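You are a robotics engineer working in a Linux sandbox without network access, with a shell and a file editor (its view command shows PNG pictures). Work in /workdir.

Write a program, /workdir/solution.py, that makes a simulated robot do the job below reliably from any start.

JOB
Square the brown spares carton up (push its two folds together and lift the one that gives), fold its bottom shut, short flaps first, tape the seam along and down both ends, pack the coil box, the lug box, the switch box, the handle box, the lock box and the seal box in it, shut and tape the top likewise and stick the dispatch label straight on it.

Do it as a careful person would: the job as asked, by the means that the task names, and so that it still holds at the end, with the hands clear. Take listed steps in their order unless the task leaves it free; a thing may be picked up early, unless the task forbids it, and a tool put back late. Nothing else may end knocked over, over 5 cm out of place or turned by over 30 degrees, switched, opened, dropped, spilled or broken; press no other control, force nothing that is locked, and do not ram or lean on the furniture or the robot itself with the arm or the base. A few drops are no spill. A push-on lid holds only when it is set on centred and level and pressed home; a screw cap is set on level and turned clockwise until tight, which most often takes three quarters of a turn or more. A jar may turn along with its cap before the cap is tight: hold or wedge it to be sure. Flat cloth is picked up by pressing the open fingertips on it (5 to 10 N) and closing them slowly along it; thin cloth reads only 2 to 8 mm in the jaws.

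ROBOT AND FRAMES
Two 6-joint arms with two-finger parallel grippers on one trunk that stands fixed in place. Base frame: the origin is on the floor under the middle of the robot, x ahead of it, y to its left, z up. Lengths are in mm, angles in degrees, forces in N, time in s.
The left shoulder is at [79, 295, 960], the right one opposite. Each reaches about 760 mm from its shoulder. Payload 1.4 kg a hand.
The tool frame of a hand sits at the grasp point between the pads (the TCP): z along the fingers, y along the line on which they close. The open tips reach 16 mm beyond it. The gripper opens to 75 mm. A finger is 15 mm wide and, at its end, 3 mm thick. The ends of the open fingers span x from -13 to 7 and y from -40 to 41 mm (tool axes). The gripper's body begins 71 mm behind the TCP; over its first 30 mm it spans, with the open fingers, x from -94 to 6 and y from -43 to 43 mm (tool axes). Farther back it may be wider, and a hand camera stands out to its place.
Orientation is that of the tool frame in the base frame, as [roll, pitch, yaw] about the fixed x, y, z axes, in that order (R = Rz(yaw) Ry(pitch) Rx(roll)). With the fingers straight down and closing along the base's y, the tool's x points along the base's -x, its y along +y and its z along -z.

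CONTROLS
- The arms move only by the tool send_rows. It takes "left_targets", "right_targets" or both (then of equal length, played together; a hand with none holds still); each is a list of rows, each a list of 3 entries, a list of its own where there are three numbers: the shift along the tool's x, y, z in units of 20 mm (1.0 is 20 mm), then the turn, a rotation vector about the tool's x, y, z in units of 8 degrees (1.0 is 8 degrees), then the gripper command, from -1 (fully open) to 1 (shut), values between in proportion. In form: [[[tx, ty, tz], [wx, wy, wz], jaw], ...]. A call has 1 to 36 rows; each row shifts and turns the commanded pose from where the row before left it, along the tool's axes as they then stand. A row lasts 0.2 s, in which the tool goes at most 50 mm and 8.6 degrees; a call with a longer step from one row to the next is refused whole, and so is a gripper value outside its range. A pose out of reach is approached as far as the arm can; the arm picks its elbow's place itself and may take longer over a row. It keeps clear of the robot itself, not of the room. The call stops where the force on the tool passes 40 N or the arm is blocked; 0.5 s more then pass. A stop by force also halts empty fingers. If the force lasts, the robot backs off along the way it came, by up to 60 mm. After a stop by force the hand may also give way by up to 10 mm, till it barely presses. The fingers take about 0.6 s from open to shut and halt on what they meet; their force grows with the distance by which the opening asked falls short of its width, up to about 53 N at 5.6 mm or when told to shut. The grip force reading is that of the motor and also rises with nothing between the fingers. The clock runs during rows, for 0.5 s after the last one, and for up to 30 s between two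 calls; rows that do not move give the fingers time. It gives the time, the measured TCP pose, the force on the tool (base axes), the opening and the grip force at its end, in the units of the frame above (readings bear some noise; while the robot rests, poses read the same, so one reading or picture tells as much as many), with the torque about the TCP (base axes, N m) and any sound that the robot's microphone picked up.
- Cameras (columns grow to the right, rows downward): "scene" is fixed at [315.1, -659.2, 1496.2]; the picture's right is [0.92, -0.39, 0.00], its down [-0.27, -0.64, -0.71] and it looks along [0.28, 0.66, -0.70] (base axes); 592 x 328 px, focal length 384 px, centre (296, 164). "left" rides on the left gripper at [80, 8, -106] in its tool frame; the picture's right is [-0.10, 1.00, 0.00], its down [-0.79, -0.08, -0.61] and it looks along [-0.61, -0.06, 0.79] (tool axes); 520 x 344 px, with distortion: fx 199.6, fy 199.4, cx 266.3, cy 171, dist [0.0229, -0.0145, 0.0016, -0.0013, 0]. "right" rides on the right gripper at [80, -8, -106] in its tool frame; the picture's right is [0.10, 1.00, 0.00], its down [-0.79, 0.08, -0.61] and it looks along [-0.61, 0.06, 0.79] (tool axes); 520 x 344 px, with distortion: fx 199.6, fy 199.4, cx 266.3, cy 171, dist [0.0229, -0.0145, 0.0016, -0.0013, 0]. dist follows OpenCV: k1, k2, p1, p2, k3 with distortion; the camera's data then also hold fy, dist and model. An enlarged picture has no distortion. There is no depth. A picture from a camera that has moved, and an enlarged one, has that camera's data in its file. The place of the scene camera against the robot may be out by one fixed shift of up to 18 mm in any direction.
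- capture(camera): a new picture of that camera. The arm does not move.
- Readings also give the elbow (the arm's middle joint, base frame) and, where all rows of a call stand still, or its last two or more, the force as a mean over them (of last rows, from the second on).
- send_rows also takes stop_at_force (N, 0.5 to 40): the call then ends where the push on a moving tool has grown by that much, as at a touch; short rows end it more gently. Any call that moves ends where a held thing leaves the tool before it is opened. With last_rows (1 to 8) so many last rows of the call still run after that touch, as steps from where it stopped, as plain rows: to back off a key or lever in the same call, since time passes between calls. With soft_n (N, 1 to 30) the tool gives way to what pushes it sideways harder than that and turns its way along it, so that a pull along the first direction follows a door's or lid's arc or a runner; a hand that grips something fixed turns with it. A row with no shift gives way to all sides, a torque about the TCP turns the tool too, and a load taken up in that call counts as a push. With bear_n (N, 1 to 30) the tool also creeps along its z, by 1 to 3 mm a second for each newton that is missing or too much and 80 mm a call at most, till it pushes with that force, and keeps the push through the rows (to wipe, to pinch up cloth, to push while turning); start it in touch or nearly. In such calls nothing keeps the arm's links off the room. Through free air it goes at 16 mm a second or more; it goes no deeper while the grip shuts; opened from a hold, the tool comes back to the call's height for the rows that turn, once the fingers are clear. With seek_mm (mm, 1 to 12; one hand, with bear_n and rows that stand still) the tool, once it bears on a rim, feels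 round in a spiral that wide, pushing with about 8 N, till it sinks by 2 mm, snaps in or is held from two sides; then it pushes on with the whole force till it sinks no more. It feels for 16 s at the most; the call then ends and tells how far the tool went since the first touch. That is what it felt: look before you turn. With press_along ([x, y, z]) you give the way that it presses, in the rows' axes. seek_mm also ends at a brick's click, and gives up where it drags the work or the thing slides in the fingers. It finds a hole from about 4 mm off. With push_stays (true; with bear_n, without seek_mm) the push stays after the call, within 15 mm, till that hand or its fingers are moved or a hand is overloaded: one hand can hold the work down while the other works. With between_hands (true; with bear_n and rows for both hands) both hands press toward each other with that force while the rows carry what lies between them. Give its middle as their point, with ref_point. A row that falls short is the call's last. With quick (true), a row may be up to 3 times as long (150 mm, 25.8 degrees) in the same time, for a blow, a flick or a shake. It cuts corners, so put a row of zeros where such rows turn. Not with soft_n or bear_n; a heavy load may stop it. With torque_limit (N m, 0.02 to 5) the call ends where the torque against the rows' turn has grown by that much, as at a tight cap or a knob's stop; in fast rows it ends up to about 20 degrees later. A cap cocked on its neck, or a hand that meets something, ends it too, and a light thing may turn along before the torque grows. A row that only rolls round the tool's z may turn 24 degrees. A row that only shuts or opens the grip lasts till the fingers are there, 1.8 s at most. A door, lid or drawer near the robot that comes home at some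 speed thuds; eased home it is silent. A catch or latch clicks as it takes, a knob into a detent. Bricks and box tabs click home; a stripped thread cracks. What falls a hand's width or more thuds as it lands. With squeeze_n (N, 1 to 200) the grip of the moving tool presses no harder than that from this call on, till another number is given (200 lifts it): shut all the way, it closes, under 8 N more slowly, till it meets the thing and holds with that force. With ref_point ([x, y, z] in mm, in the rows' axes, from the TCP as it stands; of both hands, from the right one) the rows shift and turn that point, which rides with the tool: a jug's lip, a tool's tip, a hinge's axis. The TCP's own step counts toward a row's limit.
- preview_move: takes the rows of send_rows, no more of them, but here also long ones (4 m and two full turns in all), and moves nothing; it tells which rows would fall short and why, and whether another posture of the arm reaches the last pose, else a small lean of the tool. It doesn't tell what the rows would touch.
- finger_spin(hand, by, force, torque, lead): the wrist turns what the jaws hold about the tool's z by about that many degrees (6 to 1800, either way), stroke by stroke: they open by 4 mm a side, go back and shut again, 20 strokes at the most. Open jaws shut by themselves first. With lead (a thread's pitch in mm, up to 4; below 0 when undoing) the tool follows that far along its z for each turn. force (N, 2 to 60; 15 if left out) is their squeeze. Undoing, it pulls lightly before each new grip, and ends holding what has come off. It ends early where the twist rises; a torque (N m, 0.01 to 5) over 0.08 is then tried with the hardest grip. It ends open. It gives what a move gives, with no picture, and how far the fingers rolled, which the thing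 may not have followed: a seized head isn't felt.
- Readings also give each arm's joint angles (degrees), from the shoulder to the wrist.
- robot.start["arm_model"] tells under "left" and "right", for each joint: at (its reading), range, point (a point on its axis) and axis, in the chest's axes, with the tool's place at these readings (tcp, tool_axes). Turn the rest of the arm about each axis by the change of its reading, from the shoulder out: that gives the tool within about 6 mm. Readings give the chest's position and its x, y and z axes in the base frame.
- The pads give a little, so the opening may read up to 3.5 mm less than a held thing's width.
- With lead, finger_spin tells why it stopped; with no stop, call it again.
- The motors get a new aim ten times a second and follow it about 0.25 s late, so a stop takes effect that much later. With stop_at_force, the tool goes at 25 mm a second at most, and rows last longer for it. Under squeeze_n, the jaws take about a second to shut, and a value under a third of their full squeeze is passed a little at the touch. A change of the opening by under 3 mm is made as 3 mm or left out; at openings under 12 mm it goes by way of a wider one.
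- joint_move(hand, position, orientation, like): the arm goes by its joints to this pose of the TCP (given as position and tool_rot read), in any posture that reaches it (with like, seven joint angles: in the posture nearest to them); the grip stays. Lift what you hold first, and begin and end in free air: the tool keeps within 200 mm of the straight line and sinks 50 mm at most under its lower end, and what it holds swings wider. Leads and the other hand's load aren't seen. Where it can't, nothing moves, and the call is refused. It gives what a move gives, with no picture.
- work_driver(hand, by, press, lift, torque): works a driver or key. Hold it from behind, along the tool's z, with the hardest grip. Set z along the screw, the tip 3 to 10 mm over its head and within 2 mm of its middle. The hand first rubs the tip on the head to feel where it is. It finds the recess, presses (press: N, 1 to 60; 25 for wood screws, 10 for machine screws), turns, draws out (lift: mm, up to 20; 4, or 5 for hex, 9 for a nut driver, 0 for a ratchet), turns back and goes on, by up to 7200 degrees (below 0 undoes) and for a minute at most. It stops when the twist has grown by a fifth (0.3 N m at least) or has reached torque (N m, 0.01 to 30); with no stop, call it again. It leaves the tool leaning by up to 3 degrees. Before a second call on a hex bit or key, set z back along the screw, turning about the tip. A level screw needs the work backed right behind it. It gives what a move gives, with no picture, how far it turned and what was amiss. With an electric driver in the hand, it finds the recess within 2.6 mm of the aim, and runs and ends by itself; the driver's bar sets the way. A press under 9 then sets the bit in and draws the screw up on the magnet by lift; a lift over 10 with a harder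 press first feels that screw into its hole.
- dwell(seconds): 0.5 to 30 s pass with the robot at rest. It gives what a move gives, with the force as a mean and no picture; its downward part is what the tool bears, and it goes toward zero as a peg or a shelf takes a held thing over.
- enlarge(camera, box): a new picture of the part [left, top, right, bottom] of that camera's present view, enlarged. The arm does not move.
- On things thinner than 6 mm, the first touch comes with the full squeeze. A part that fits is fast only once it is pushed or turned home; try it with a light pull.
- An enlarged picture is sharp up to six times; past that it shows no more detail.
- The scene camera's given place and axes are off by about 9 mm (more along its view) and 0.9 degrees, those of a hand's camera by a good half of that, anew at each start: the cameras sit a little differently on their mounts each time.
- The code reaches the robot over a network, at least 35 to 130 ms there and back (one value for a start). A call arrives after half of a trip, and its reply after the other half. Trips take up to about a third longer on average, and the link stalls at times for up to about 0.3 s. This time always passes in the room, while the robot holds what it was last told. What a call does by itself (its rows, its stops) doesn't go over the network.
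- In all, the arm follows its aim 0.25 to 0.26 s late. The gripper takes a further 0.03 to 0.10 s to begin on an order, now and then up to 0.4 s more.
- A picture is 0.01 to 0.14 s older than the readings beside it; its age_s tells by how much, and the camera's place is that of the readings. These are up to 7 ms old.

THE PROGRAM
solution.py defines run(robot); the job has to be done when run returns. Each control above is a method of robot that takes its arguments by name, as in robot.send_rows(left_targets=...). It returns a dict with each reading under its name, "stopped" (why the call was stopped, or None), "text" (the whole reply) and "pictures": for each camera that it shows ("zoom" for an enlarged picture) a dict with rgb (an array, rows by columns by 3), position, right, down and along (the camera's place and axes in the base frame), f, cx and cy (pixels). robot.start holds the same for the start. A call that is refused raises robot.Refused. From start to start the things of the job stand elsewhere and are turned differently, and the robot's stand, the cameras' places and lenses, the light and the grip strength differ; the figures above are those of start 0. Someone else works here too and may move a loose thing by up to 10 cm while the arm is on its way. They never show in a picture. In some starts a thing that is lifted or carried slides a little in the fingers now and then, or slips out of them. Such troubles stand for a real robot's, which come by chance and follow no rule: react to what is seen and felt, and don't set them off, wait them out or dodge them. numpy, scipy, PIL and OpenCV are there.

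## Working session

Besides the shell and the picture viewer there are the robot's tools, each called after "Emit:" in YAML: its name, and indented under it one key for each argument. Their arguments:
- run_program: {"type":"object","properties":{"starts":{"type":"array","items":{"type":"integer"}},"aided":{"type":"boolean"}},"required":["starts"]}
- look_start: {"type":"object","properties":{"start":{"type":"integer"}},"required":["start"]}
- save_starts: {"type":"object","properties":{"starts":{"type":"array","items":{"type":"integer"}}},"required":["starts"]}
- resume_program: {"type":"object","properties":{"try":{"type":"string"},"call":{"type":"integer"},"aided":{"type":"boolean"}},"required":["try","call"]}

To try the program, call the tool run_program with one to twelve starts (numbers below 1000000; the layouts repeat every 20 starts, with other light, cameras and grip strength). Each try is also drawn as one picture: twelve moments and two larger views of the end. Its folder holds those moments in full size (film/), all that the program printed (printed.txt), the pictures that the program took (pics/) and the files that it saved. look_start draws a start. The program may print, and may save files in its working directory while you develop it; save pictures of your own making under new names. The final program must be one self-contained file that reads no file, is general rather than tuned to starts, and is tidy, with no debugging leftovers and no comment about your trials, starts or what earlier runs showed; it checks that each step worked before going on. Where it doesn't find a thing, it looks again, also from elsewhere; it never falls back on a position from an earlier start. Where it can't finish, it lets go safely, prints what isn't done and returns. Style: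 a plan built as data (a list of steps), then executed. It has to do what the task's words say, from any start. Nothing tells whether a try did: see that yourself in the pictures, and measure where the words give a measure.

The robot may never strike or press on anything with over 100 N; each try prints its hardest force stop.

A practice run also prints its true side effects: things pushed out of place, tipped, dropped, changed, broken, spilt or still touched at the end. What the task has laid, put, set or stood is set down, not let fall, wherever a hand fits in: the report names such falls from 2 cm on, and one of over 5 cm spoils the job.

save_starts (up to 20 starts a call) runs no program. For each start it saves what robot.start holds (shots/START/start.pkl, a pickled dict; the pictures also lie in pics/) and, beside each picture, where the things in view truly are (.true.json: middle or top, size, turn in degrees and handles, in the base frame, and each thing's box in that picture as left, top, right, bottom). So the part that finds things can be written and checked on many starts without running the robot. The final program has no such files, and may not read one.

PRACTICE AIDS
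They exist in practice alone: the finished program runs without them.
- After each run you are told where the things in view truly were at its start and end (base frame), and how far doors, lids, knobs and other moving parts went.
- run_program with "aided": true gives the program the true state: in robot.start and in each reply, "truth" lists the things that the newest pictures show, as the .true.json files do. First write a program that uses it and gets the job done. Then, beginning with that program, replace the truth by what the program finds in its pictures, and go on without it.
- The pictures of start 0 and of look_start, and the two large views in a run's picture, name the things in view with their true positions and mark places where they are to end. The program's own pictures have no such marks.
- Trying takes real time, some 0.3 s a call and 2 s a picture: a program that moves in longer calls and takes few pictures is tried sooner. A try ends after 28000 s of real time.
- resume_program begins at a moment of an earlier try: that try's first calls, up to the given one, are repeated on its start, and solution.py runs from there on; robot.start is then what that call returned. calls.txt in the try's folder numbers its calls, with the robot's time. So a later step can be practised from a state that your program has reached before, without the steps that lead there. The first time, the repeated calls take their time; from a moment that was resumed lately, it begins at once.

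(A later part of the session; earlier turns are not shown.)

```bash
cd /workdir/dev; ls; wc -l src/*.py; cat src/00*.py 2>/dev/null; cat src/10_geometry.py
```

```text
L.py
b.py
ba0.py
ba1.py
dry.py
dry2.py
e1.py
e10.py
e11.py
e12.py
e13.py
e14.py
e15.py
e2.py
e3.py
e4.py
e5.py
e6.py
e7.py
e8.py
e9.py
f1.py
kin.py
lib0.py
mk.sh
mont.py
ortho0.py
s1.py
src
tail.py
  139 src/10_geometry.py
  292 src/20_arm.py
  147 src/25_things.py
  119 src/30_camera.py
  138 src/35_finding.py
  143 src/37_calibration.py
    3 src/40_tmp.py
  981 total
"""Erect a flat carton, pack six boxes in it, tape it shut and label it.

Lengths are in mm, angles in degrees, forces in N and torques in N m, in the base frame unless told otherwise.
The job is the list PLAN at the end of this file; run() works through it and checks every step.
"""
import itertools
from dataclasses import dataclass, field, replace
from typing import Callable, NamedTuple

import cv2
import numpy as np
from scipy.spatial.transform import Rotation

X, Y, Z = np.eye(3)
ZERO = np.zeros(3)
TABLE = 740.0


class Trouble(Exception):
    """Something did not go as planned."""


# ---------------------------------------------------------------------------------------------------- geometry

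def vec(*values):
    return np.array(values, float)


def norm(v):
    return np.linalg.norm(v, axis=-1)


def unit(v):
    return v / norm(v)[..., None]


def dot(a, b):
    return np.sum(a * b, axis=-1)


def cos(angle):
    return np.cos(np.radians(angle))


def sin(angle):
    return np.sin(np.radians(angle))


def atan(y, x):
    return np.degrees(np.arctan2(y, x))


def wrap(angle, period=360):
    return (angle + period / 2) % period - period / 2


def spin(axis, angle):
    """Rotation matrices about a unit axis; the angle may be an array."""
    angle = np.asarray(angle, float)[..., None, None]
    return cos(angle) * np.eye(3) + sin(angle) * np.cross(np.eye(3), axis) + (1 - cos(angle)) * np.outer(axis, axis)


def from_rotvec(v):
    return Rotation.from_rotvec(v, degrees=True).as_matrix()


def to_rotvec(R):
    return Rotation.from_matrix(R).as_rotvec(degrees=True)


def fingers(heading=0.0, lean=0.0, roll=0.0):
    """Tool axes: the fingertips lean from straight down towards `heading`; at roll 0 the camera trails them."""
    return spin(Z, heading) @ spin(Y, -np.asarray(lean)) @ spin(Z, roll) @ np.diag([-1.0, 1.0, -1.0])


def grid(*axes):
    """Every combination of the given values, as one flat array for each of them."""
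    return [values.ravel() for values in np.meshgrid(*axes, indexing='ij')]


class Pose(NamedTuple):
    """A rigid frame, or an array of them. Called with local points, it gives their places."""
    p: np.ndarray = ZERO
    R: np.ndarray = np.eye(3)

    def __call__(self, points):
        return self.p + (self.R @ np.asarray(points, float)[..., None])[..., 0]

    def __matmul__(self, other):
        return Pose(self(other.p), self.R @ other.R)

    def inverse(self):
        return Pose(-self.p @ self.R, self.R.T)

    def local(self, points):
        return (points - self.p) @ self.R

    def shifted(self, shift):
        return Pose(self.p + shift, self.R)

    def towards(self, other, share):
        turn = from_rotvec(to_rotvec(self.R.T @ other.R) * share)
        return Pose(self.p + (other.p - self.p) * share, self.R @ turn)

    def distance(self, other):
        """How far another pose is: (length, angle)."""
        return vec(norm(other.p - self.p), norm(to_rotvec(self.R.T @ other.R)))


class Block(NamedTuple):
    """A cuboid: its middle frame and half its sizes."""
    pose: Pose
    half: np.ndarray

    @staticmethod
    def between(low, high, frame=Pose()):
        low, high = vec(*low), vec(*high)
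        return Block(frame @ Pose((low + high) / 2), abs(high - low) / 2)

    def corners(self):
        return self.pose(self.half * list(itertools.product((-1, 1), repeat=3)))

    def distance(self, points):
        over = abs(self.pose.local(points)) - self.half
        return norm(np.maximum(over, 0)) + np.minimum(over.max(axis=-1), 0)


def clearance(balls, blocks):
    """The least distance between sets of balls (x, y, z, radius) and some blocks."""
    gaps = [(block.distance(balls[..., :3]) - balls[..., 3]).min(axis=-1) for block in blocks]
    return np.min(gaps, axis=0)


def separation(balls, others):
    """The least distance between two sets of balls."""
    a, b = balls[..., :, None, :], others[..., None, :, :]
    return (norm(a[..., :3] - b[..., :3]) - a[..., 3] - b[..., 3]).min(axis=(-2, -1))
```

```bash
cd /workdir/dev; cat src/20_arm.py
```

```text
# -------------------------------------------------------------------------------------------------------- arms

JOINT_LOW = vec(-148, -88, 20, -88, -88, -118)
JOINT_HIGH = vec(148, 118, 175, 88, 88, 118)
JOINT_AXES = (Z, Y, Y, Y, -X, Z)
JOINT_SHIFTS = (ZERO, 20 * X, 264 * Z, vec(-60, 0, 245), 74 * Z, ZERO)
JOINT_GIVE = np.degrees(1 / vec(80, 80, 80, 10, 10, 10))    # degrees that a joint yields for each N m
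FLEX = 0.055    # how far the links bend besides, as a share of that
LINK_WEIGHTS = ((1, 132 * Z, 14.4), (2, vec(-30, 0, 122), 9.6), (3, 59 * Z, 4.6), (5, 67 * Z, 9.8))
WRIST_TO_TCP = vec(44, 0, 166.3)
TIP = vec(-3, 0, 16)    # the middle of the fingers' ends, in the tool frame
OPEN = 75.0

# Balls (x, y, z, radius) that cover the links, the gripper's body with its camera, and one finger.
LINK_BALLS = {1: [(0, 0, 90, 38), (0, 0, 170, 38), (0, 0, 264, 55)],
              2: [(-55, 0, 20, 46), (-60, 0, 90, 35), (-60, 0, 140, 34), (-60, 0, 190, 35), (-60, 0, 245, 45)],
              3: [(0, 0, 74, 36), (-68, 0, 74, 41), (-38, 0, 34, 32)]}
HAND_BALLS = [(-44, 0, -125, 33), (-78, 0, -116, 18), (8, 0, -120, 10), (32, 0, -117, 10), (56, 0, -115, 11),
              (83, 0, -112, 22)] + [(x, y, -86, 19) for x in (-10, -44, -78) for y in (-27, 0, 27)]
FINGER_BALLS = [(2, 1, 11, 5), (-9, 1, 11, 5), (-2, 2, -4, 8), (-15, 2, -8, 8), (-4, 6, -24, 11), (-25, 5, -27, 10),
                (-7, 13, -48, 15), (-36, 10, -46, 13), (-7, 17, -64, 14), (-58, 12, -58, 13), (-82, 13, -65, 13)]


def placed(frame, balls):
    """Local balls as they lie in a frame, or in each of an array of frames."""
    balls = np.asarray(balls, float)
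    centres = frame.p[..., None, :] + balls[:, :3] @ np.swapaxes(frame.R, -1, -2)
    return np.concatenate([centres, np.broadcast_to(balls[:, 3:], centres.shape[:-1] + (1,))], axis=-1)


class Aim(NamedTuple):
    """Where a tool is truly to be, and the force and torque that it is to exert there."""
    pose: Pose
    force: np.ndarray = ZERO
    torque: np.ndarray = ZERO

    @staticmethod
    def at(point, R, force=ZERO, part=TIP):
        """The aim that brings a part of the tool, by default its tip, to a point and pushes with it."""
        lever = R @ part
        return Aim(Pose(point - lever, R), force, np.cross(lever, force) / 1000)

    def shifted(self, shift):
        return self._replace(pose=self.pose.shifted(shift))

    def towards(self, other, share):
        return Aim(self.pose.towards(other.pose, share), self.force + (other.force - self.force) * share,
                   self.torque + (other.torque - self.torque) * share)


class Load(NamedTuple):
    """What a hand carries: balls that cover it, its weight and its centre of mass, in the tool frame."""
    balls: tuple = ()
    weight: float = 0.0
    centre: np.ndarray = ZERO


class Arm:
    """Kinematics and state of one arm. Joint angles are the links' true ones unless they are called `motor`."""

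    def __init__(self, name):
        self.name = name
        self.side = 1 if name == 'left' else -1
        self.base = vec(60, 300 * self.side, 960)
        self.offset = np.zeros(6)    # true less motor angles, found by the calibration
        self.flex = FLEX
        self.mount = Pose()          # the camera in the tool frame
        self.trim = np.zeros(6)      # added to the command to make up for friction
        self.load = Load()
        self.gap = OPEN
        self.aim = self.command = self.reading = None

    def frames(self, q):
        frame, frames = Pose(self.base), []
        for joint in range(6):
            frame = frame @ Pose(JOINT_SHIFTS[joint], spin(JOINT_AXES[joint], q[..., joint]))
            frames.append(frame)
        return frames

    def tool(self, q):
        return self.frames(q)[-1] @ Pose(WRIST_TO_TCP)

    def solve(self, pose):
        """Joint angles for a pose; out of reach, the elbow comes out beyond its range."""
        wrist = pose(-WRIST_TO_TCP) - self.base
        yaw = atan(wrist[..., 1], wrist[..., 0])
        ahead, across = np.moveaxis(spin(Z, yaw)[..., :2], -1, 0)
        x, z = pose.R[..., 0], pose.R[..., 2]
        pitch = wrap(atan(dot(z, ahead), z[..., 2]) - 150) + 150
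        out, up = dot(wrist, ahead) - 20 - 74 * sin(pitch), wrist[..., 2] - 74 * cos(pitch)
        fore = norm(JOINT_SHIFTS[3])
        bend = np.degrees(np.arccos(np.clip((out ** 2 + up ** 2 - 264 ** 2 - fore ** 2) / (2 * 264 * fore), -1, 1)))
        shoulder = atan(out, up) - atan(fore * sin(bend), 264 + fore * cos(bend))
        elbow = bend + atan(60, 245)
        level = ahead * cos(pitch)[..., None] - Z * sin(pitch)[..., None]
        return np.stack([yaw, shoulder, elbow, pitch - shoulder - elbow,
                         np.degrees(np.arcsin(np.clip(dot(z, across), -1, 1))),
                         atan(dot(x, np.cross(z, level)), dot(x, level))], axis=-1)

    @staticmethod
    def margin(q):
        """How far the joints are from the ends of their ranges."""
        return np.minimum(q - JOINT_LOW, JOINT_HIGH - q).min(axis=-1)

    def balls(self, q, gap=None, load=None):
        """Balls that cover the arm, its hand and its load."""
        gap = self.gap if gap is None else gap
        frames = self.frames(q)
        hand = [(x, side * (y + gap / 2), z, r) for x, y, z, r in FINGER_BALLS for side in (-1, 1)]
        hand += HAND_BALLS + list((load or self.load).balls)
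        links = [placed(frames[link], balls) for link, balls in LINK_BALLS.items()]
        return np.concatenate([placed(frames[-1] @ Pose(WRIST_TO_TCP), hand)] + links, axis=-2)

    def efforts(self, q, force=ZERO, torque=ZERO):
        """The joint torques that bear the arm itself, and those that bear its load and exert a wrench."""
        frames = self.frames(q)
        tool = frames[-1] @ Pose(WRIST_TO_TCP)
        axes = np.array([frame.R @ axis for frame, axis in zip(frames, JOINT_AXES)])
        origins = np.array([frame.p for frame in frames])

        def torques(point, push):
            return dot(axes, np.cross(point - origins, push)) / 1000

        own = sum(torques(frames[link](centre), weight * Z) * (np.arange(6) <= link)
                  for link, centre, weight in LINK_WEIGHTS)
        return own, torques(tool.p, force) + axes @ torque + torques(tool(self.load.centre), self.load.weight * Z)

    def true_joints(self, motor, force=ZERO, torque=ZERO):
        return motor + self.offset - self.flex * JOINT_GIVE * sum(self.efforts(motor, force, torque))

    def command_for(self, aim):
        """The pose to command so that the soft joints come to rest at an aim."""
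        q = self.solve(aim.pose)
        own, extra = self.efforts(q, aim.force, aim.torque)
        motor = q - self.offset + JOINT_GIVE * (self.flex * (own + extra) + extra) + self.trim
        if self.margin(q) < -1:
            raise Trouble(f'a place is out of reach of the {self.name} hand')
        return self.tool(np.clip(motor, JOINT_LOW, JOINT_HIGH))

    @property
    def q(self):
        return self.true_joints(self.solve(self.reading), self.aim.force, self.aim.torque)

    @property
    def pose(self):
        return self.tool(self.q)


# ------------------------------------------------------------------------------------------------------ motion

ROW_LIMIT = vec(48, 8.3)    # length and angle of one row
ROWS_PER_CALL = 36


class Rig:
    """Moves the two arms."""

    def __init__(self, robot):
        self.robot = robot
        self.left, self.right = self.arms = Arm('left'), Arm('right')
        self.reply = None
        self.sounds = []
        self.note(robot.start)
        for arm in self.arms:
            self.resume(arm)

    def note(self, reply):
        self.reply = reply
        if reply.get('heard'):
            self.sounds.append(str(reply['heard']))
        for arm in self.arms:
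            turn = Rotation.from_euler('xyz', reply[f'{arm.name}_tool_rot'], degrees=True)
            arm.reading = Pose(vec(*reply[f'{arm.name}_position']), turn.as_matrix())

    @staticmethod
    def resume(arm):
        """Take up from where the arm is, as the robot does after a stop."""
        arm.command, arm.trim = arm.reading, np.zeros(6)
        arm.aim = Aim(arm.tool(arm.true_joints(arm.solve(arm.reading))))

    def opening(self, arm):
        return self.reply[f'{arm.name}_finger_gap']

    def send(self, commands, **options):
        """Play equally long lists of commanded poses, one list for each arm that moves."""
        for first in range(0, max(map(len, commands.values())), ROWS_PER_CALL):
            targets = {}
            for arm, poses in commands.items():
                rows = targets[f'{arm.name}_targets'] = []
                for pose in poses[first:first + ROWS_PER_CALL]:
                    step, arm.command = arm.command.inverse() @ pose, pose
                    rows.append([(step.p / 20).tolist(), (to_rotvec(step.R) / 8).tolist(), 1 - 2 * arm.gap / OPEN])
            self.note(self.robot.send_rows(**targets, **options))
            fault = self.reply['stopped'] or next((key for key in self.reply if 'out of reach' in key), None)
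            if fault:
                for arm in commands:
                    self.resume(arm)
                raise Trouble(fault)

    def move(self, paths, speed=30, **options):
        """Take each arm straight through its list of aims, in step with the other, at `speed` mm a row."""
        pace = vec(speed, min(speed / 3, 8))
        commands = {arm: [arm.command] for arm in paths}
        stations = {arm: [arm.aim] + list(path) for arm, path in paths.items()}
        for leg in range(max(map(len, paths.values()))):
            ends = {arm: (aims[min(leg, len(aims) - 1)], aims[min(leg + 1, len(aims) - 1)])
                    for arm, aims in stations.items()}
            rows = max(max(*a.pose.distance(b.pose) / pace, norm(b.force - a.force) / 3) for a, b in ends.values())
            for share in np.linspace(0, 1, int(rows) + 2)[1:]:
                poses = {arm: arm.command_for(a.towards(b, share)) for arm, (a, b) in ends.items()}
                self.append_rows(commands, poses)
        for arm, aims in stations.items():
            arm.aim = aims[-1]
        self.send({arm: poses[1:] for arm, poses in commands.items()}, **options)

    @staticmethod
    def append_rows(commands, poses):
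        """Extend the commands to the given poses in as many rows as the row limit calls for."""
        rows = int(max((commands[arm][-1].distance(pose) / ROW_LIMIT).max() for arm, pose in poses.items())) + 1
        for arm, pose in poses.items():
            last = commands[arm][-1]
            commands[arm] += [last.towards(pose, row / rows) for row in range(1, rows + 1)]

    def settle(self, *arms):
        """In free air, make up for what friction has left between the hands and their aims."""
        for _ in range(3):
            off = [arm for arm in arms if (arm.pose.distance(arm.aim.pose) > (1.5, 1.0)).any()]
            if not off:
                return
            for arm in off:
                arm.trim = np.clip(arm.trim + 0.8 * (arm.solve(arm.aim.pose) - arm.q), -2, 2)
            self.move({arm: [arm.aim] for arm in off})

    def grip(self, arm, gap, squeeze=200):
        """Open or shut the jaws; gives the opening that they reach."""
        arm.gap = float(gap)
        self.send({arm: [arm.command] * 3}, squeeze_n=squeeze)
        return self.opening(arm)

    def wait(self, seconds):
        self.note(self.robot.dwell(seconds=seconds))

    def other(self, arm):
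        return self.right if arm is self.left else self.left

    def route(self, arm, goal, blocks):
        """Joint angles that lead to a goal clear of the blocks and of the other arm."""
        start, other = arm.solve(arm.aim.pose), self.other(arm).balls(self.other(arm).q)

        def room(q):
            balls = arm.balls(q)
            return np.minimum(clearance(balls, blocks), separation(balls, other) - 25)

        def sampled(corners):
            return np.concatenate([np.linspace(a, b, int(abs(b - a).max() / 3) + 2)[1:]
                                   for a, b in zip(corners, corners[1:])])

        def raised(q, share):
            return q + share * (vec(q[0], -25, 95, 60, 0, q[5]) - q)

        shares = sorted(itertools.product((0, 0.2, 0.45, 0.7, 1), repeat=2), key=sum)
        detours = [[raised(start, a), raised(goal, b)] for a, b in shares]
        scatter = np.random.default_rng(0).normal(0, 25, (60, 6))
        detours += [[np.clip(raised((start + goal) / 2, 0.5) + d, JOINT_LOW + 5, JOINT_HIGH - 5)] for d in scatter]
        at_start, at_goal = room(start), room(goal)
        for wanted in (30, 12, 3):
            for detour in detours:
                path = sampled([start, *detour, goal])
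                near_ends = np.minimum(at_start + 0.5 * abs(path - start).max(axis=1),
                                       at_goal + 0.5 * abs(path - goal).max(axis=1))
                if (room(path) >= np.minimum(wanted, near_ends - 4)).all():
                    return path
        raise Trouble(f'no free way for the {arm.name} arm')

    def swing(self, arm, goal, blocks, speed=45):
        """Go through free air to a pose or to joint angles."""
        goal = arm.solve(goal) if isinstance(goal, Pose) else goal
        if arm.margin(goal) < -1:
            raise Trouble(f'a place is out of reach of the {arm.name} hand')
        if abs(goal - arm.solve(arm.aim.pose)).max() < 0.1:
            return
        arm.trim = np.zeros(6)
        commands = {arm: [arm.command]}
        poses = [arm.command_for(Aim(arm.tool(q))) for q in self.route(arm, goal, blocks)]
        for pose, following in zip(poses, poses[1:]):
            if (commands[arm][-1].distance(following) > ROW_LIMIT * speed / 48).any():
                self.append_rows(commands, {arm: pose})
        self.append_rows(commands, {arm: poses[-1]})
        arm.aim = Aim(arm.tool(goal))
        self.send({arm: commands[arm][1:] + poses[-1:]})
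```

```bash
cd /workdir/dev; cat src/25_things.py src/30_camera.py
```

```text
# ------------------------------------------------------------------------------------------------------ things

LENGTH, WIDTH, BOARD, FLAP, SLOT = 220.0, 150.0, 3.5, 76.0, 2.5    # the carton; length and width are inner ones
LONG_HINGE, SHORT_HINGE = 50.5, 47.0                              # from the carton's middle to the flaps' creases
WALLS = ('front', 'right', 'back', 'left')
BOXES = {'coil': ('yellow', (52, 70, 38)), 'lug': ('green', (46, 66, 34)), 'switch': ('blue', (40, 58, 30)),
         'handle': ('red', (36, 74, 28)), 'lock': ('orange', (42, 50, 26)), 'seal': ('purple', (34, 48, 24))}
LABEL_SIZE = vec(76, 114, 1)
FEEDER_SIZE = vec(120, 118, 75)
ROLL_RADIUS, ROLLER_RADIUS, TAPE_WIDTH = 53.0, 12.0, 48.0
ROLLER = vec(104, -60, 0)    # in the tape gun's frame, whose origin is the middle of the roll


@dataclass(frozen=True)
class Thing:
    """Something that stands on the table."""
    x: float = 0.0
    y: float = 0.0
    yaw: float = 0.0

    @property
    def foot(self):
        return Pose(vec(self.x, self.y, TABLE), spin(Z, self.yaw))

    def blocks(self):
        raise NotImplementedError

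    def solids(self):
        """Convex sets of points that together give its silhouette."""
        return [block.corners() for block in self.blocks()]

    def moved_to(self, x, y, yaw):
        return replace(self, x=x, y=y, yaw=yaw)

    def is_near(self, other, length, angle):
        return bool((self.foot.distance(other.foot) < (length, angle)).all())


@dataclass(frozen=True)
class Cuboid(Thing):
    size: tuple = ()
    raised: float = 0.0

    @property
    def middle(self):
        return self.foot.shifted((self.raised + self.size[2] / 2) * Z)

    def blocks(self):
        return [Block(self.middle, vec(*self.size) / 2)]


@dataclass(frozen=True)
class Card(Thing):
    """The instruction card, by the middle of its lower edge."""

    def blocks(self):
        return [Block.between((0, -210, 0), (6, 210, 328), self.foot @ Pose(R=spin(Y, 36)))]


@dataclass(frozen=True)
class Gun(Thing):
    """The tape gun lying on its side: x from the handle towards the roller."""

    @property
    def middle(self):
        return self.foot.shifted(29 * Z)

    @staticmethod
    def parts(frame):
        return [Block.between((-191, -41, -14), (-63, -13, 14), frame),
                Block.between((-53, -53, -29), (53, 53, 29), frame), Block.between((50, -72, -29), (116, -25, 29), frame)]

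    @staticmethod
    def outline(frame):
        turn, z = grid(np.arange(0, 360, 15), (-TAPE_WIDTH / 2, TAPE_WIDTH / 2))
        return [frame(np.column_stack([ROLL_RADIUS * cos(turn), ROLL_RADIUS * sin(turn), z])), Gun.parts(frame)[0].corners()]

    def blocks(self):
        return self.parts(self.middle)

    def solids(self):
        return self.outline(self.middle)


@dataclass(frozen=True)
class Carton(Thing):
    """The carton, by its middle. Its x runs along the long walls and its z towards the end that is worked on.

    That end faces up, or the robot while the carton lies on its front wall. Its flaps' angles go by their
    walls' names, from 0 (in line with the wall) to 90 (shut); `lower` is the angle of the other end's flaps.
    """
    corner: float = 2.0    # the angle between front and left wall
    lying: bool = True
    lower: float = 0.0
    front: float = 0.0
    right: float = 0.0
    back: float = 0.0
    left: float = 0.0

    @property
    def middle(self):
        if self.lying:
            return self.foot @ Pose((BOARD + WIDTH / 2 * sin(self.corner)) * Z, spin(X, 90))
        return self.foot.shifted((LONG_HINGE + max(FLAP * cos(self.lower), BOARD / 2)) * Z)

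    @property
    def lid(self):
        """The middle of the outer face that the shut long flaps make."""
        return self.middle @ Pose((LONG_HINGE + BOARD / 2) * Z)

    def wall(self, name):
        """A wall's frame in the carton's (y inward), half its length and half its height."""
        side = WIDTH * vec(cos(self.corner), sin(self.corner), 0)
        flip = spin(Z, 180 * (name in ('back', 'left')))
        if name in ('front', 'back'):
            return Pose(flip @ -side / 2, flip) @ Pose(-BOARD / 2 * Y), LENGTH / 2, LONG_HINGE
        return Pose(flip @ X * LENGTH / 2, flip @ spin(Z, self.corner)) @ Pose(-BOARD / 2 * Y), WIDTH / 2, SHORT_HINGE

    def flap(self, name, angle):
        """An upper flap's frame: on its crease, y inward and z along the flap."""
        frame, _, hinge = self.wall(name)
        return self.middle @ frame @ Pose(hinge * Z, spin(X, -angle))

    def blocks(self, middle=None):
        middle, blocks = middle or self.middle, []
        for name in WALLS:
            frame, half, hinge = self.wall(name)
            frame = middle @ frame
            blocks.append(Block(frame, vec(half, BOARD / 2, hinge)))
            for height, angle in ((hinge, getattr(self, name)), (-hinge, 180 - self.lower)):
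                flap = frame @ Pose(height * Z, spin(X, -angle)) @ Pose(FLAP / 2 * Z)
                blocks.append(Block(flap, vec(half - SLOT, BOARD / 2, FLAP / 2)))
        return blocks


def flat_outline():
    """The outer edges of a flat carton's upper face, anticlockwise, in the frame of its foot."""
    end, fold = (LENGTH + WIDTH) / 2, (WIDTH - LENGTH) / 2
    short, long = SHORT_HINGE + FLAP, LONG_HINGE + FLAP
    half = [((end, 0), (end, SHORT_HINGE)), ((end - SLOT, LONG_HINGE), (end - SLOT, long)),
            ((end - SLOT, long), (fold + SLOT, long)), ((fold - SLOT, short), (SLOT - end, short)),
            ((SLOT - end, short), (SLOT - end, LONG_HINGE)), ((-end, SHORT_HINGE), (-end, 0))]
    edges = np.concatenate([half, np.array(half)[:, ::-1] * (1, -1)])
    height = 2 * BOARD + (np.minimum(edges[..., :1], fold) + end) * sin(Carton.corner)
    return np.concatenate([edges, height], axis=-1)


# ----------------------------------------------------------------------------------------------------- cameras

TABLE_COLOUR = vec(1.225, 1, 0.818)
# Ranges of hue and saturation after the white balance, and of brightness as a share of the table's.
COLOURS = {'table': ((12, 31), (0.24, 0.42), (0.3, 1.6)), 'carton': ((31, 44), (0.37, 0.66), (0.25, 9)),
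           'red': ((-15, 14), (0.42, 1), (0.3, 9)), 'orange': ((17, 36), (0.56, 1), (0.3, 9)),
           'yellow': ((42, 66), (0.42, 1), (0.4, 9)), 'green': ((110, 165), (0.25, 1), (0.25, 9)),
           'blue': ((200, 235), (0.3, 1), (0.35, 9)), 'purple': ((258, 310), (0.22, 1), (0.3, 9)),
           'pale': ((-45, 315), (0, 0.22), (0.95, 9)), 'dark': ((-45, 315), (0, 0.24), (0, 0.8))}


def camera_pose(picture):
    """A picture's camera as the robot gives it: x to the right, y downward, z along the view."""
    left, _, right = np.linalg.svd(np.column_stack([picture['right'], picture['down'], picture['along']]))
    return Pose(vec(*picture['position']), left @ right)


class View:
    """An undistorted picture with the true pose of its camera and the postures of the arms at that moment."""

    def __init__(self, picture, arm, motors):
        self.arm, self.motors = arm, motors
        self.told = self.pose = camera_pose(picture)
        self.focal = vec(picture['f'], picture.get('fy', picture['f']))
        self.centre = vec(picture['cx'], picture['cy']) - 0.5
        self.rgb = np.ascontiguousarray(picture['rgb'], np.uint8)
        self.shape = self.rgb.shape[:2]
        if picture.get('dist') is not None:
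            lens = np.array([[self.focal[0], 0, self.centre[0]], [0, self.focal[1], self.centre[1]], [0, 0, 1]])
            maps = cv2.initUndistortRectifyMap(lens, vec(*picture['dist']), None, lens, self.shape[::-1], cv2.CV_32F)
            self.rgb = cv2.remap(self.rgb, *maps, cv2.INTER_CUBIC, borderMode=cv2.BORDER_REPLICATE)
        self.gaps = {each: each.gap for each in motors}
        self.free = self.hsv = None

    def project(self, points):
        local = self.pose.local(points)
        return local[..., :2] / np.maximum(local[..., 2:], 5) * self.focal + self.centre

    def rays(self, pixels):
        """Unit directions through pixels, in the camera's axes."""
        flat = (pixels - self.centre) / self.focal
        return unit(np.concatenate([flat, np.ones_like(flat[..., :1])], axis=-1))

    def at_height(self, pixels, z):
        rays = self.rays(pixels) @ self.pose.R.T
        return self.pose.p + rays * (z - self.pose.p[2]) / np.minimum(rays[..., 2:], -1e-3)

    def sample(self, image, points):
        """The values of an image at the places where a two-dimensional array of points shows; 0 outside it."""
        pixels = np.clip(self.project(points), -9, 9999).astype(np.float32)
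        return cv2.remap(image.astype(np.float32), pixels, None, cv2.INTER_LINEAR)

    def mask_arms(self):
        """Work out which pixels no arm can be hiding."""
        hidden = np.zeros(self.shape, np.uint8)
        turns = np.arange(0, 360, 30)[:, None]
        for arm, motor in self.motors.items():
            for *centre, radius in arm.balls(arm.true_joints(motor), self.gaps[arm]):
                radius += 4 if arm is self.arm else 10
                if self.pose.local(vec(*centre))[2] > radius:
                    sight = unit(centre - self.pose.p)
                    across = unit(np.cross(sight, self.pose.R[:, 0]))
                    rim = centre + radius * (cos(turns) * across + sin(turns) * np.cross(sight, across))
                    cv2.fillConvexPoly(hidden, self.project(rim).round().astype(np.int32), 1)
        self.free = hidden == 0

    def table_pixels(self):
        """The colours of pixels that show the bare table."""
        points = np.stack(grid(np.arange(300, 800, 8), np.arange(-800, 500, 8), [TABLE]), axis=-1)[None]
        colours = self.sample(self.rgb, points)[self.sample(self.free, points) > 0.99] + 1
        return colours[norm(np.log(colours / colours[:, 1:2] / TABLE_COLOUR)) < 0.13]

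    def balance(self, gains):
        """Take the camera's colour cast and exposure out of the picture."""
        table = self.table_pixels()
        level = np.median(table[:, 0]) if len(table) > 60 else 0.9 * np.median(self.rgb.max(axis=2)[self.free])
        self.hsv = cv2.cvtColor(cv2.GaussianBlur(np.float32(self.rgb * gains / level), (0, 0), 0.6), cv2.COLOR_RGB2HSV)
        self.hsv[..., 0] = (self.hsv[..., 0] + 45) % 360 - 45

    def mask(self, colours):
        """1 where a pixel has one of the named colours and no arm hides it."""
        masks = [cv2.inRange(self.hsv, *np.float32(COLOURS[colour]).T.copy()) for colour in colours.split()]
        return np.float32(np.any(masks, axis=0) & self.free)


class Cameras:
    """Takes pictures and keeps what is known about the cameras."""

    def __init__(self, rig):
        self.rig = rig
        self.scene_error = Pose()
        self.gains = {}
        for arm in rig.arms:
            arm.mount = arm.reading.inverse() @ camera_pose(rig.robot.start['pictures'][arm.name])

    def take(self, arm=None, box=None):
        """A picture from a hand's camera or else from the scene's, enlarged if a box is given."""
        camera, robot = arm.name if arm else 'scene', self.rig.robot
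        if box is None:
            picture = robot.capture(camera=camera)['pictures'][camera]
        else:
            picture = robot.enlarge(camera=camera, box=[float(edge) for edge in box])['pictures']['zoom']
        view = View(picture, arm, {each: each.solve(each.reading) for each in self.rig.arms})
        view.pose = arm.pose @ arm.mount if arm else view.told @ self.scene_error
        view.mask_arms()
        view.balance(self.gains.get(arm, 1))
        return view

    def find_casts(self, views):
        """Set each camera's white balance by the table's colour."""
        for arm in {view.arm for view in views}:
            table = np.concatenate([view.table_pixels() for view in views if view.arm is arm])
            if len(table) < 200:
                raise Trouble('the table is not in view')
            self.gains[arm] = TABLE_COLOUR / np.median(table / table[:, 1:2], axis=0)
        for view in views:
            view.balance(self.gains[view.arm])
```

```bash
cd /workdir/dev; cat src/35_finding.py src/37_calibration.py src/40_tmp.py
```

```text
# ----------------------------------------------------------------------------------------------- finding things

CELL = 4.0
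MAP_X, MAP_Y = np.meshgrid(np.arange(150, 1000, CELL), np.arange(-1100, 750, CELL), indexing='ij')


def colour_map(views, colours, height=0.0):
    """For each cell of a level map, the share of the views that see it in one of the named colours."""
    points = np.stack([MAP_X, MAP_Y, np.full_like(MAP_X, TABLE + height)], axis=-1)
    seen = sum(view.sample(view.free, points) for view in views)
    return sum(view.sample(view.mask(colours), points) for view in views) / (seen + 0.5)


def smoothed(chart, size):
    return cv2.GaussianBlur(np.float32(chart), (0, 0), size / CELL)


def peak(chart):
    """The place and the value of a map's highest cell."""
    cell = chart.argmax()
    return MAP_X.flat[cell], MAP_Y.flat[cell], chart.flat[cell]


def silhouette(view, solids):
    """Convex solids drawn in a view: the mask, and the part of the picture that it covers."""
    outlines = [view.project(solid) for solid in solids if (view.pose.local(solid)[:, 2] > 5).all()]
    every = np.concatenate(outlines or [np.zeros((1, 2))])
    low = np.clip(every.min(axis=0).astype(int), 0, np.array(view.shape[::-1]) - 1)
    high = np.clip(every.max(axis=0).astype(int) + 2, low + 1, view.shape[::-1])
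    mask = np.zeros((high - low)[::-1], np.uint8)
    for outline in outlines:
        cv2.fillConvexPoly(mask, cv2.convexHull(np.int32((outline - low) * 16)), 1, cv2.LINE_8, 4)
    return mask, (slice(low[1], high[1]), slice(low[0], high[0]))


class Evidence:
    """Pictures in which each pixel speaks for a thing (its own colours) or against it."""

    def __init__(self, views, own, against):
        self.images = [(view, view.mask(own) - view.mask(against) * (1 - view.mask(own))) for view in views]

    def covered(self, thing):
        solids = thing.solids()
        for view, image in self.images:
            mask, part = silhouette(view, solids)
            yield image[part][mask > 0]

    def score(self, thing):
        return sum(values.sum() for values in self.covered(thing))

    def support(self, thing):
        """The share of the telling pixels in a thing's silhouette that speak for it."""
        values = np.concatenate(list(self.covered(thing)))
        return (values > 0).sum() / ((values != 0).sum() + 20)

    def fit(self, guesses, rounds=5, **steps):
        """Take the best guess and change the named fields, in ever finer steps, until its silhouette fits."""
        thing = max(guesses, key=self.score)
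        best = self.score(thing)
        for scale in 0.5 ** np.arange(rounds):
            for _ in range(8):
                before = best
                for (name, step), sign in itertools.product(steps.items(), (1, -1)):
                    trial = replace(thing, **{name: getattr(thing, name) + sign * scale * step})
                    score = self.score(trial)
                    if score > best:
                        thing, best = trial, score
                if best == before:
                    break
        return thing


def find_table(views):
    """The x of the table's near edge and the y of its left and right ends."""
    top = colour_map(views, 'table carton') > 0.45
    rows = np.flatnonzero(top.sum(axis=1) * CELL > 500)
    if not len(rows):
        raise Trouble('the table is not in view')
    columns = np.flatnonzero(top[rows[0]:rows[0] + 70].sum(axis=0) * CELL > 60)
    return MAP_X[rows[0], 0] - CELL / 2, MAP_Y[0, columns[-1]], MAP_Y[0, columns[0]]


def find_flat_carton(views):
    x, y, _ = peak(smoothed(colour_map(views, 'carton', 10), 70))
    evidence = Evidence(views, 'carton', 'table pale')
    carton = evidence.fit([Carton(x, y, yaw) for yaw in range(-170, 0, 10)], x=12, y=12, yaw=4)
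    if evidence.support(carton) < 0.8:
        raise Trouble('the flat carton is not in view')
    return carton


def find_card(views, edge):
    pale = colour_map(views, 'pale', 10) * (MAP_X > edge + 300)
    foot = pale * np.roll(colour_map(views, 'table carton', 10), 6, axis=0)
    x, y, _ = peak(cv2.blur(np.float32(foot), (int(420 / CELL), 3)))
    return Evidence(views, 'pale', 'table').fit([Card(x - 15, y)], rounds=3, x=8, y=8)


def find_gun(views):
    ring, core = colour_map(views, 'orange', 53), colour_map(views, 'blue', 53)
    x, y, _ = peak(smoothed(core, 16) * smoothed(ring, 36) * smoothed(ring + core, 30) ** 2)
    evidence = Evidence(views, 'orange blue', 'table')
    gun = evidence.fit([Gun(x, y, yaw) for yaw in range(-180, 180, 6)], x=6, y=6, yaw=3)
    if evidence.support(gun) < 0.8:
        raise Trouble('the tape gun is not in view')
    return gun


def find_feeder(views, edge):
    """The label feeder and the label that it holds out."""
    top = FEEDER_SIZE[2]
    region = (MAP_X > edge + 200) & (MAP_X < edge + 520)
    chart = smoothed(colour_map(views, 'pale', top), 25) * smoothed(colour_map(views, 'green', top), 35)
    x, y, _ = peak(chart * smoothed(colour_map(views, 'dark', top / 2), 35) * region)
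    guesses = [Cuboid(x, y, yaw, tuple(LABEL_SIZE), top - 0.5) for yaw in range(-150, -20, 10)]
    evidence = Evidence(views, 'pale green', 'dark table')
    label = evidence.fit(guesses, x=8, y=8, yaw=4)
    if evidence.support(label) < 0.7:
        raise Trouble('the label is not in view')
    guess = Cuboid(*label.foot(26 * Y)[:2], label.yaw, tuple(FEEDER_SIZE))
    return Evidence(views, 'dark', 'table').fit([guess], rounds=3, x=3, y=3), label


def find_box(views, name, region):
    """A box that lies in a region of the map, on whichever side; None if none is seen."""
    colour, size = BOXES[name]
    x, y, strength = peak(smoothed(colour_map(views, colour, size[2] / 2) * region, 14))
    if strength < 0.08:
        return None
    evidence = Evidence(views, colour + ' pale', 'table carton')
    fits = []
    for order in ((0, 1, 2), (2, 1, 0), (2, 0, 1)):
        guesses = [Cuboid(x, y, yaw, tuple(size[axis] for axis in order)) for yaw in range(-90, 90, 45)]
        fits += [evidence.fit([guess], rounds=2, x=6, y=6, yaw=14) for guess in guesses]
    box = evidence.fit(fits, rounds=3, x=2, y=2, yaw=4)
    return box if evidence.support(box) > 0.6 else None


# ------------------------------------------------------------------------------------------------- calibration

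def nudge(values):
    """The small pose that three shifts and a rotation vector describe."""
    return Pose(values[:3], from_rotvec(values[3:6]))


def match_features(views):
    """Features seen in two views: the views' numbers, the rays in their cameras' axes, and a weight."""
    sift = cv2.SIFT_create(1200, contrastThreshold=0.015, sigma=1.3, enable_precise_upscale=True)
    features, found = [], []
    for number, view in enumerate(views):
        points, marks = sift.detectAndCompute(cv2.cvtColor(view.rgb, cv2.COLOR_RGB2GRAY), np.uint8(view.free))
        if len(points) > 10:
            rays = view.rays(np.array([point.pt for point in points]))
            features.append((number, rays, np.sqrt(marks / marks.sum(axis=1, keepdims=True))))
    for (i, rays_i, marks_i), (j, rays_j, marks_j) in itertools.combinations(features, 2):
        if norm(views[i].pose.p - views[j].pose.p) < 30:
            continue
        unlike = 1 - marks_i @ marks_j.T
        best, nearest = unlike.argmin(axis=1), np.partition(unlike, 1, axis=1)
        good = (unlike.argmin(axis=0)[best] == np.arange(len(best))) & (nearest[:, 0] < 0.64 * nearest[:, 1])
        if good.sum() >= 8:
            found += [(i, j, a, b) for a, b in zip(rays_i[good], rays_j[best[good]])]
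    if len(found) < 300:
        raise Trouble('the pictures have too little in common')
    return [np.array(column) for column in zip(*found)]


def trace_edges(view, starts, ends, colour):
    """Look for the border of a coloured area across short pieces of edge that have the area on their left.

    Gives which pieces were found, the pixels where, and the directions across them in the picture.
    """
    a, b = view.project(starts), view.project(ends)
    outward = unit(b - a + 1e-9) @ np.array([[0.0, 1.0], [-1.0, 0.0]])
    reach = np.arange(-9, 9.1, 0.5) * max(1, view.focal[0] / 450)
    pixels = np.float32(np.clip(a[:, None] + outward[:, None] * reach[:, None], -99, 9999))
    green, inside, free = (cv2.remap(np.float32(image), pixels, None, cv2.INTER_LINEAR)
                           for image in (view.rgb[..., 1], view.mask(colour), view.free))
    drop = np.maximum(-np.gradient(green, axis=1), 0) * np.maximum(np.roll(inside, 4, axis=1), np.roll(inside, 5, axis=1))
    near = abs(reach - reach[drop.argmax(axis=1), None]) <= 4 * (reach[1] - reach[0])
    weight = np.maximum(-np.gradient(green, axis=1), 0) ** 2 * near + 1e-9
    found = (free.min(axis=1) > 0.99) & (drop.max(axis=1) > 3) & (inside[:, 0] > 0.5) & (inside[:, -1] < 0.5)
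    return found, (a + outward * (weight @ reach / weight.sum(axis=1))[:, None])[found], outward[found]


class Calibration:
    """Fits joint offsets, link flex and the cameras' places to a set of views.

    The rays of matched features have to meet, and the flat carton, whose size and height are known, has to
    show where it lies. Each hand picture may also be out by a little backlash in every joint.
    """
    SCENE = [9] * 3 + [0.7] * 3
    ARM = [2.0] * 6 + [3] * 3 + [0.35] * 3 + [0.02]
    CARTON = [30, 30, 10]
    BACKLASH = [0.12] * 6

    def __init__(self, cameras, views):
        self.cameras, self.views = cameras, views
        self.mounts = {arm: arm.mount for arm in cameras.rig.arms}
        self.parts = [self.SCENE, self.ARM, self.ARM, self.CARTON] + [self.BACKLASH] * len(views)
        self.spread = np.concatenate(self.parts)
        self.values = np.zeros(len(self.spread))
        self.matches = match_features(views)
        self.place_views()
        self.slopes = np.array([self.view_slopes(number) for number in range(len(views))])

    def split(self, values):
        return np.split(values, np.cumsum([len(part) for part in self.parts])[:-1])

    def view_pose(self, number, values):
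        scene, left, right, _, *backlash = self.split(values)
        view = self.views[number]
        if view.arm is None:
            self.cameras.scene_error = nudge(scene)
            return view.told @ self.cameras.scene_error
        arm, own = view.arm, left if view.arm.side > 0 else right
        arm.offset, arm.mount, arm.flex = own[:6], self.mounts[arm] @ nudge(own[6:]), FLEX + own[12]
        return arm.tool(arm.true_joints(view.motors[arm]) + backlash[number]) @ arm.mount

    def place_views(self):
        for number, view in enumerate(self.views):
            view.pose = self.view_pose(number, self.values)

    def view_slopes(self, number):
        """How a view's camera shifts and turns (in radians) with each of the unknowns."""
        scene, left, right, _, *backlash = self.split(np.arange(len(self.values)))
        view, slopes = self.views[number], np.zeros((6, len(self.values)))
        for index in scene if view.arm is None else [*(left if view.arm.side > 0 else right), *backlash[number]]:
            moved = self.view_pose(number, self.values + 1e-3 * (np.arange(len(self.values)) == index))
            slopes[:, index] = np.r_[moved.p - view.pose.p, np.radians(to_rotvec(moved.R @ view.pose.R.T))] * 1e3
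        return slopes

    def ray_misses(self):
        """The angles by which matched rays miss each other, and their slopes."""
        first, second, rays_a, rays_b = self.matches
        places, axes = map(np.array, zip(*(view.pose for view in self.views)))
        a, b = Pose(R=axes[first])(rays_a), Pose(R=axes[second])(rays_b)
        line = places[first] - places[second]
        length, line = norm(line)[:, None], unit(line)
        scale = np.hypot(norm(np.cross(a, line)), norm(np.cross(b, line)))[:, None]
        miss = dot(np.cross(a, b), line)[:, None] / scale
        along_a, along_b = (dot(ray, line)[:, None] * miss / scale for ray in (a, b))
        by_line = np.cross(a, b) + along_a * a + along_b * b
        by_shift = (by_line - line * dot(by_line, line)[:, None]) / length
        by_first = np.hstack([by_shift, np.cross(a, np.cross(b, line) + along_a * line)])
        by_second = np.hstack([-by_shift, np.cross(b, np.cross(line, a) + along_b * line)])
        slope = np.einsum('ni,nik->nk', by_first, self.slopes[first])
        return miss[:, 0], (slope + np.einsum('ni,nik->nk', by_second, self.slopes[second])) / scale

    def outline_misses(self, carton):
        """The angles by which the flat carton's outline shows beside where it should, and their slopes."""
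        own = self.split(np.arange(len(self.values)))[3]
        foot = carton.moved_to(*vec(carton.x, carton.y, carton.yaw) + self.values[own]).foot
        pieces = [(a + unit(b - a) * at, a + unit(b - a) * (at + 3))
                  for a, b in flat_outline() for at in np.arange(8, norm(b - a) - 6, 14)]
        starts, ends = foot(np.array(pieces)).transpose(1, 0, 2)
        misses, slopes = [], []
        for view, view_slopes in zip(self.views, self.slopes):
            found, pixels, outward = trace_edges(view, starts, ends, 'carton')
            points = starts[found]
            by_point = np.stack([dot(view.project(points + axis) - view.project(points), outward) for axis in (X, Y, Z)], -1)
            slope = -np.hstack([by_point, np.cross(points - view.pose.p, by_point)]) @ view_slopes
            slope[:, own] = np.column_stack([by_point[:, :2], np.radians(np.cross(points - foot.p, by_point)[:, 2])])
            misses.append(dot(view.project(points) - pixels, outward) / view.focal[0])
            slopes.append(slope / view.focal[0])
        return np.concatenate(misses), np.concatenate(slopes)

    def refine(self, tolerances, carton=None):
        """Robust Gauss-Newton steps, one for each tolerance (in radians); gives the median miss of the last kind."""
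        for tolerance in tolerances:
            normal, pull = np.diag(self.spread ** -2.0), self.values / self.spread ** 2
            for miss, slope in [self.ray_misses()] + ([self.outline_misses(carton)] if carton else []):
                weighted = slope.T * (tolerance / (tolerance ** 2 + miss ** 2)) ** 2
                normal, pull = normal + weighted @ slope, pull + weighted @ miss
            self.values = self.values - np.linalg.solve(normal, pull)
            self.place_views()
        for view in self.views:
            view.mask_arms()
        return np.median(abs(miss))


class Job:
    def __init__(self, robot):
        self.rig = Rig(robot); self.cameras = Cameras(self.rig)
```

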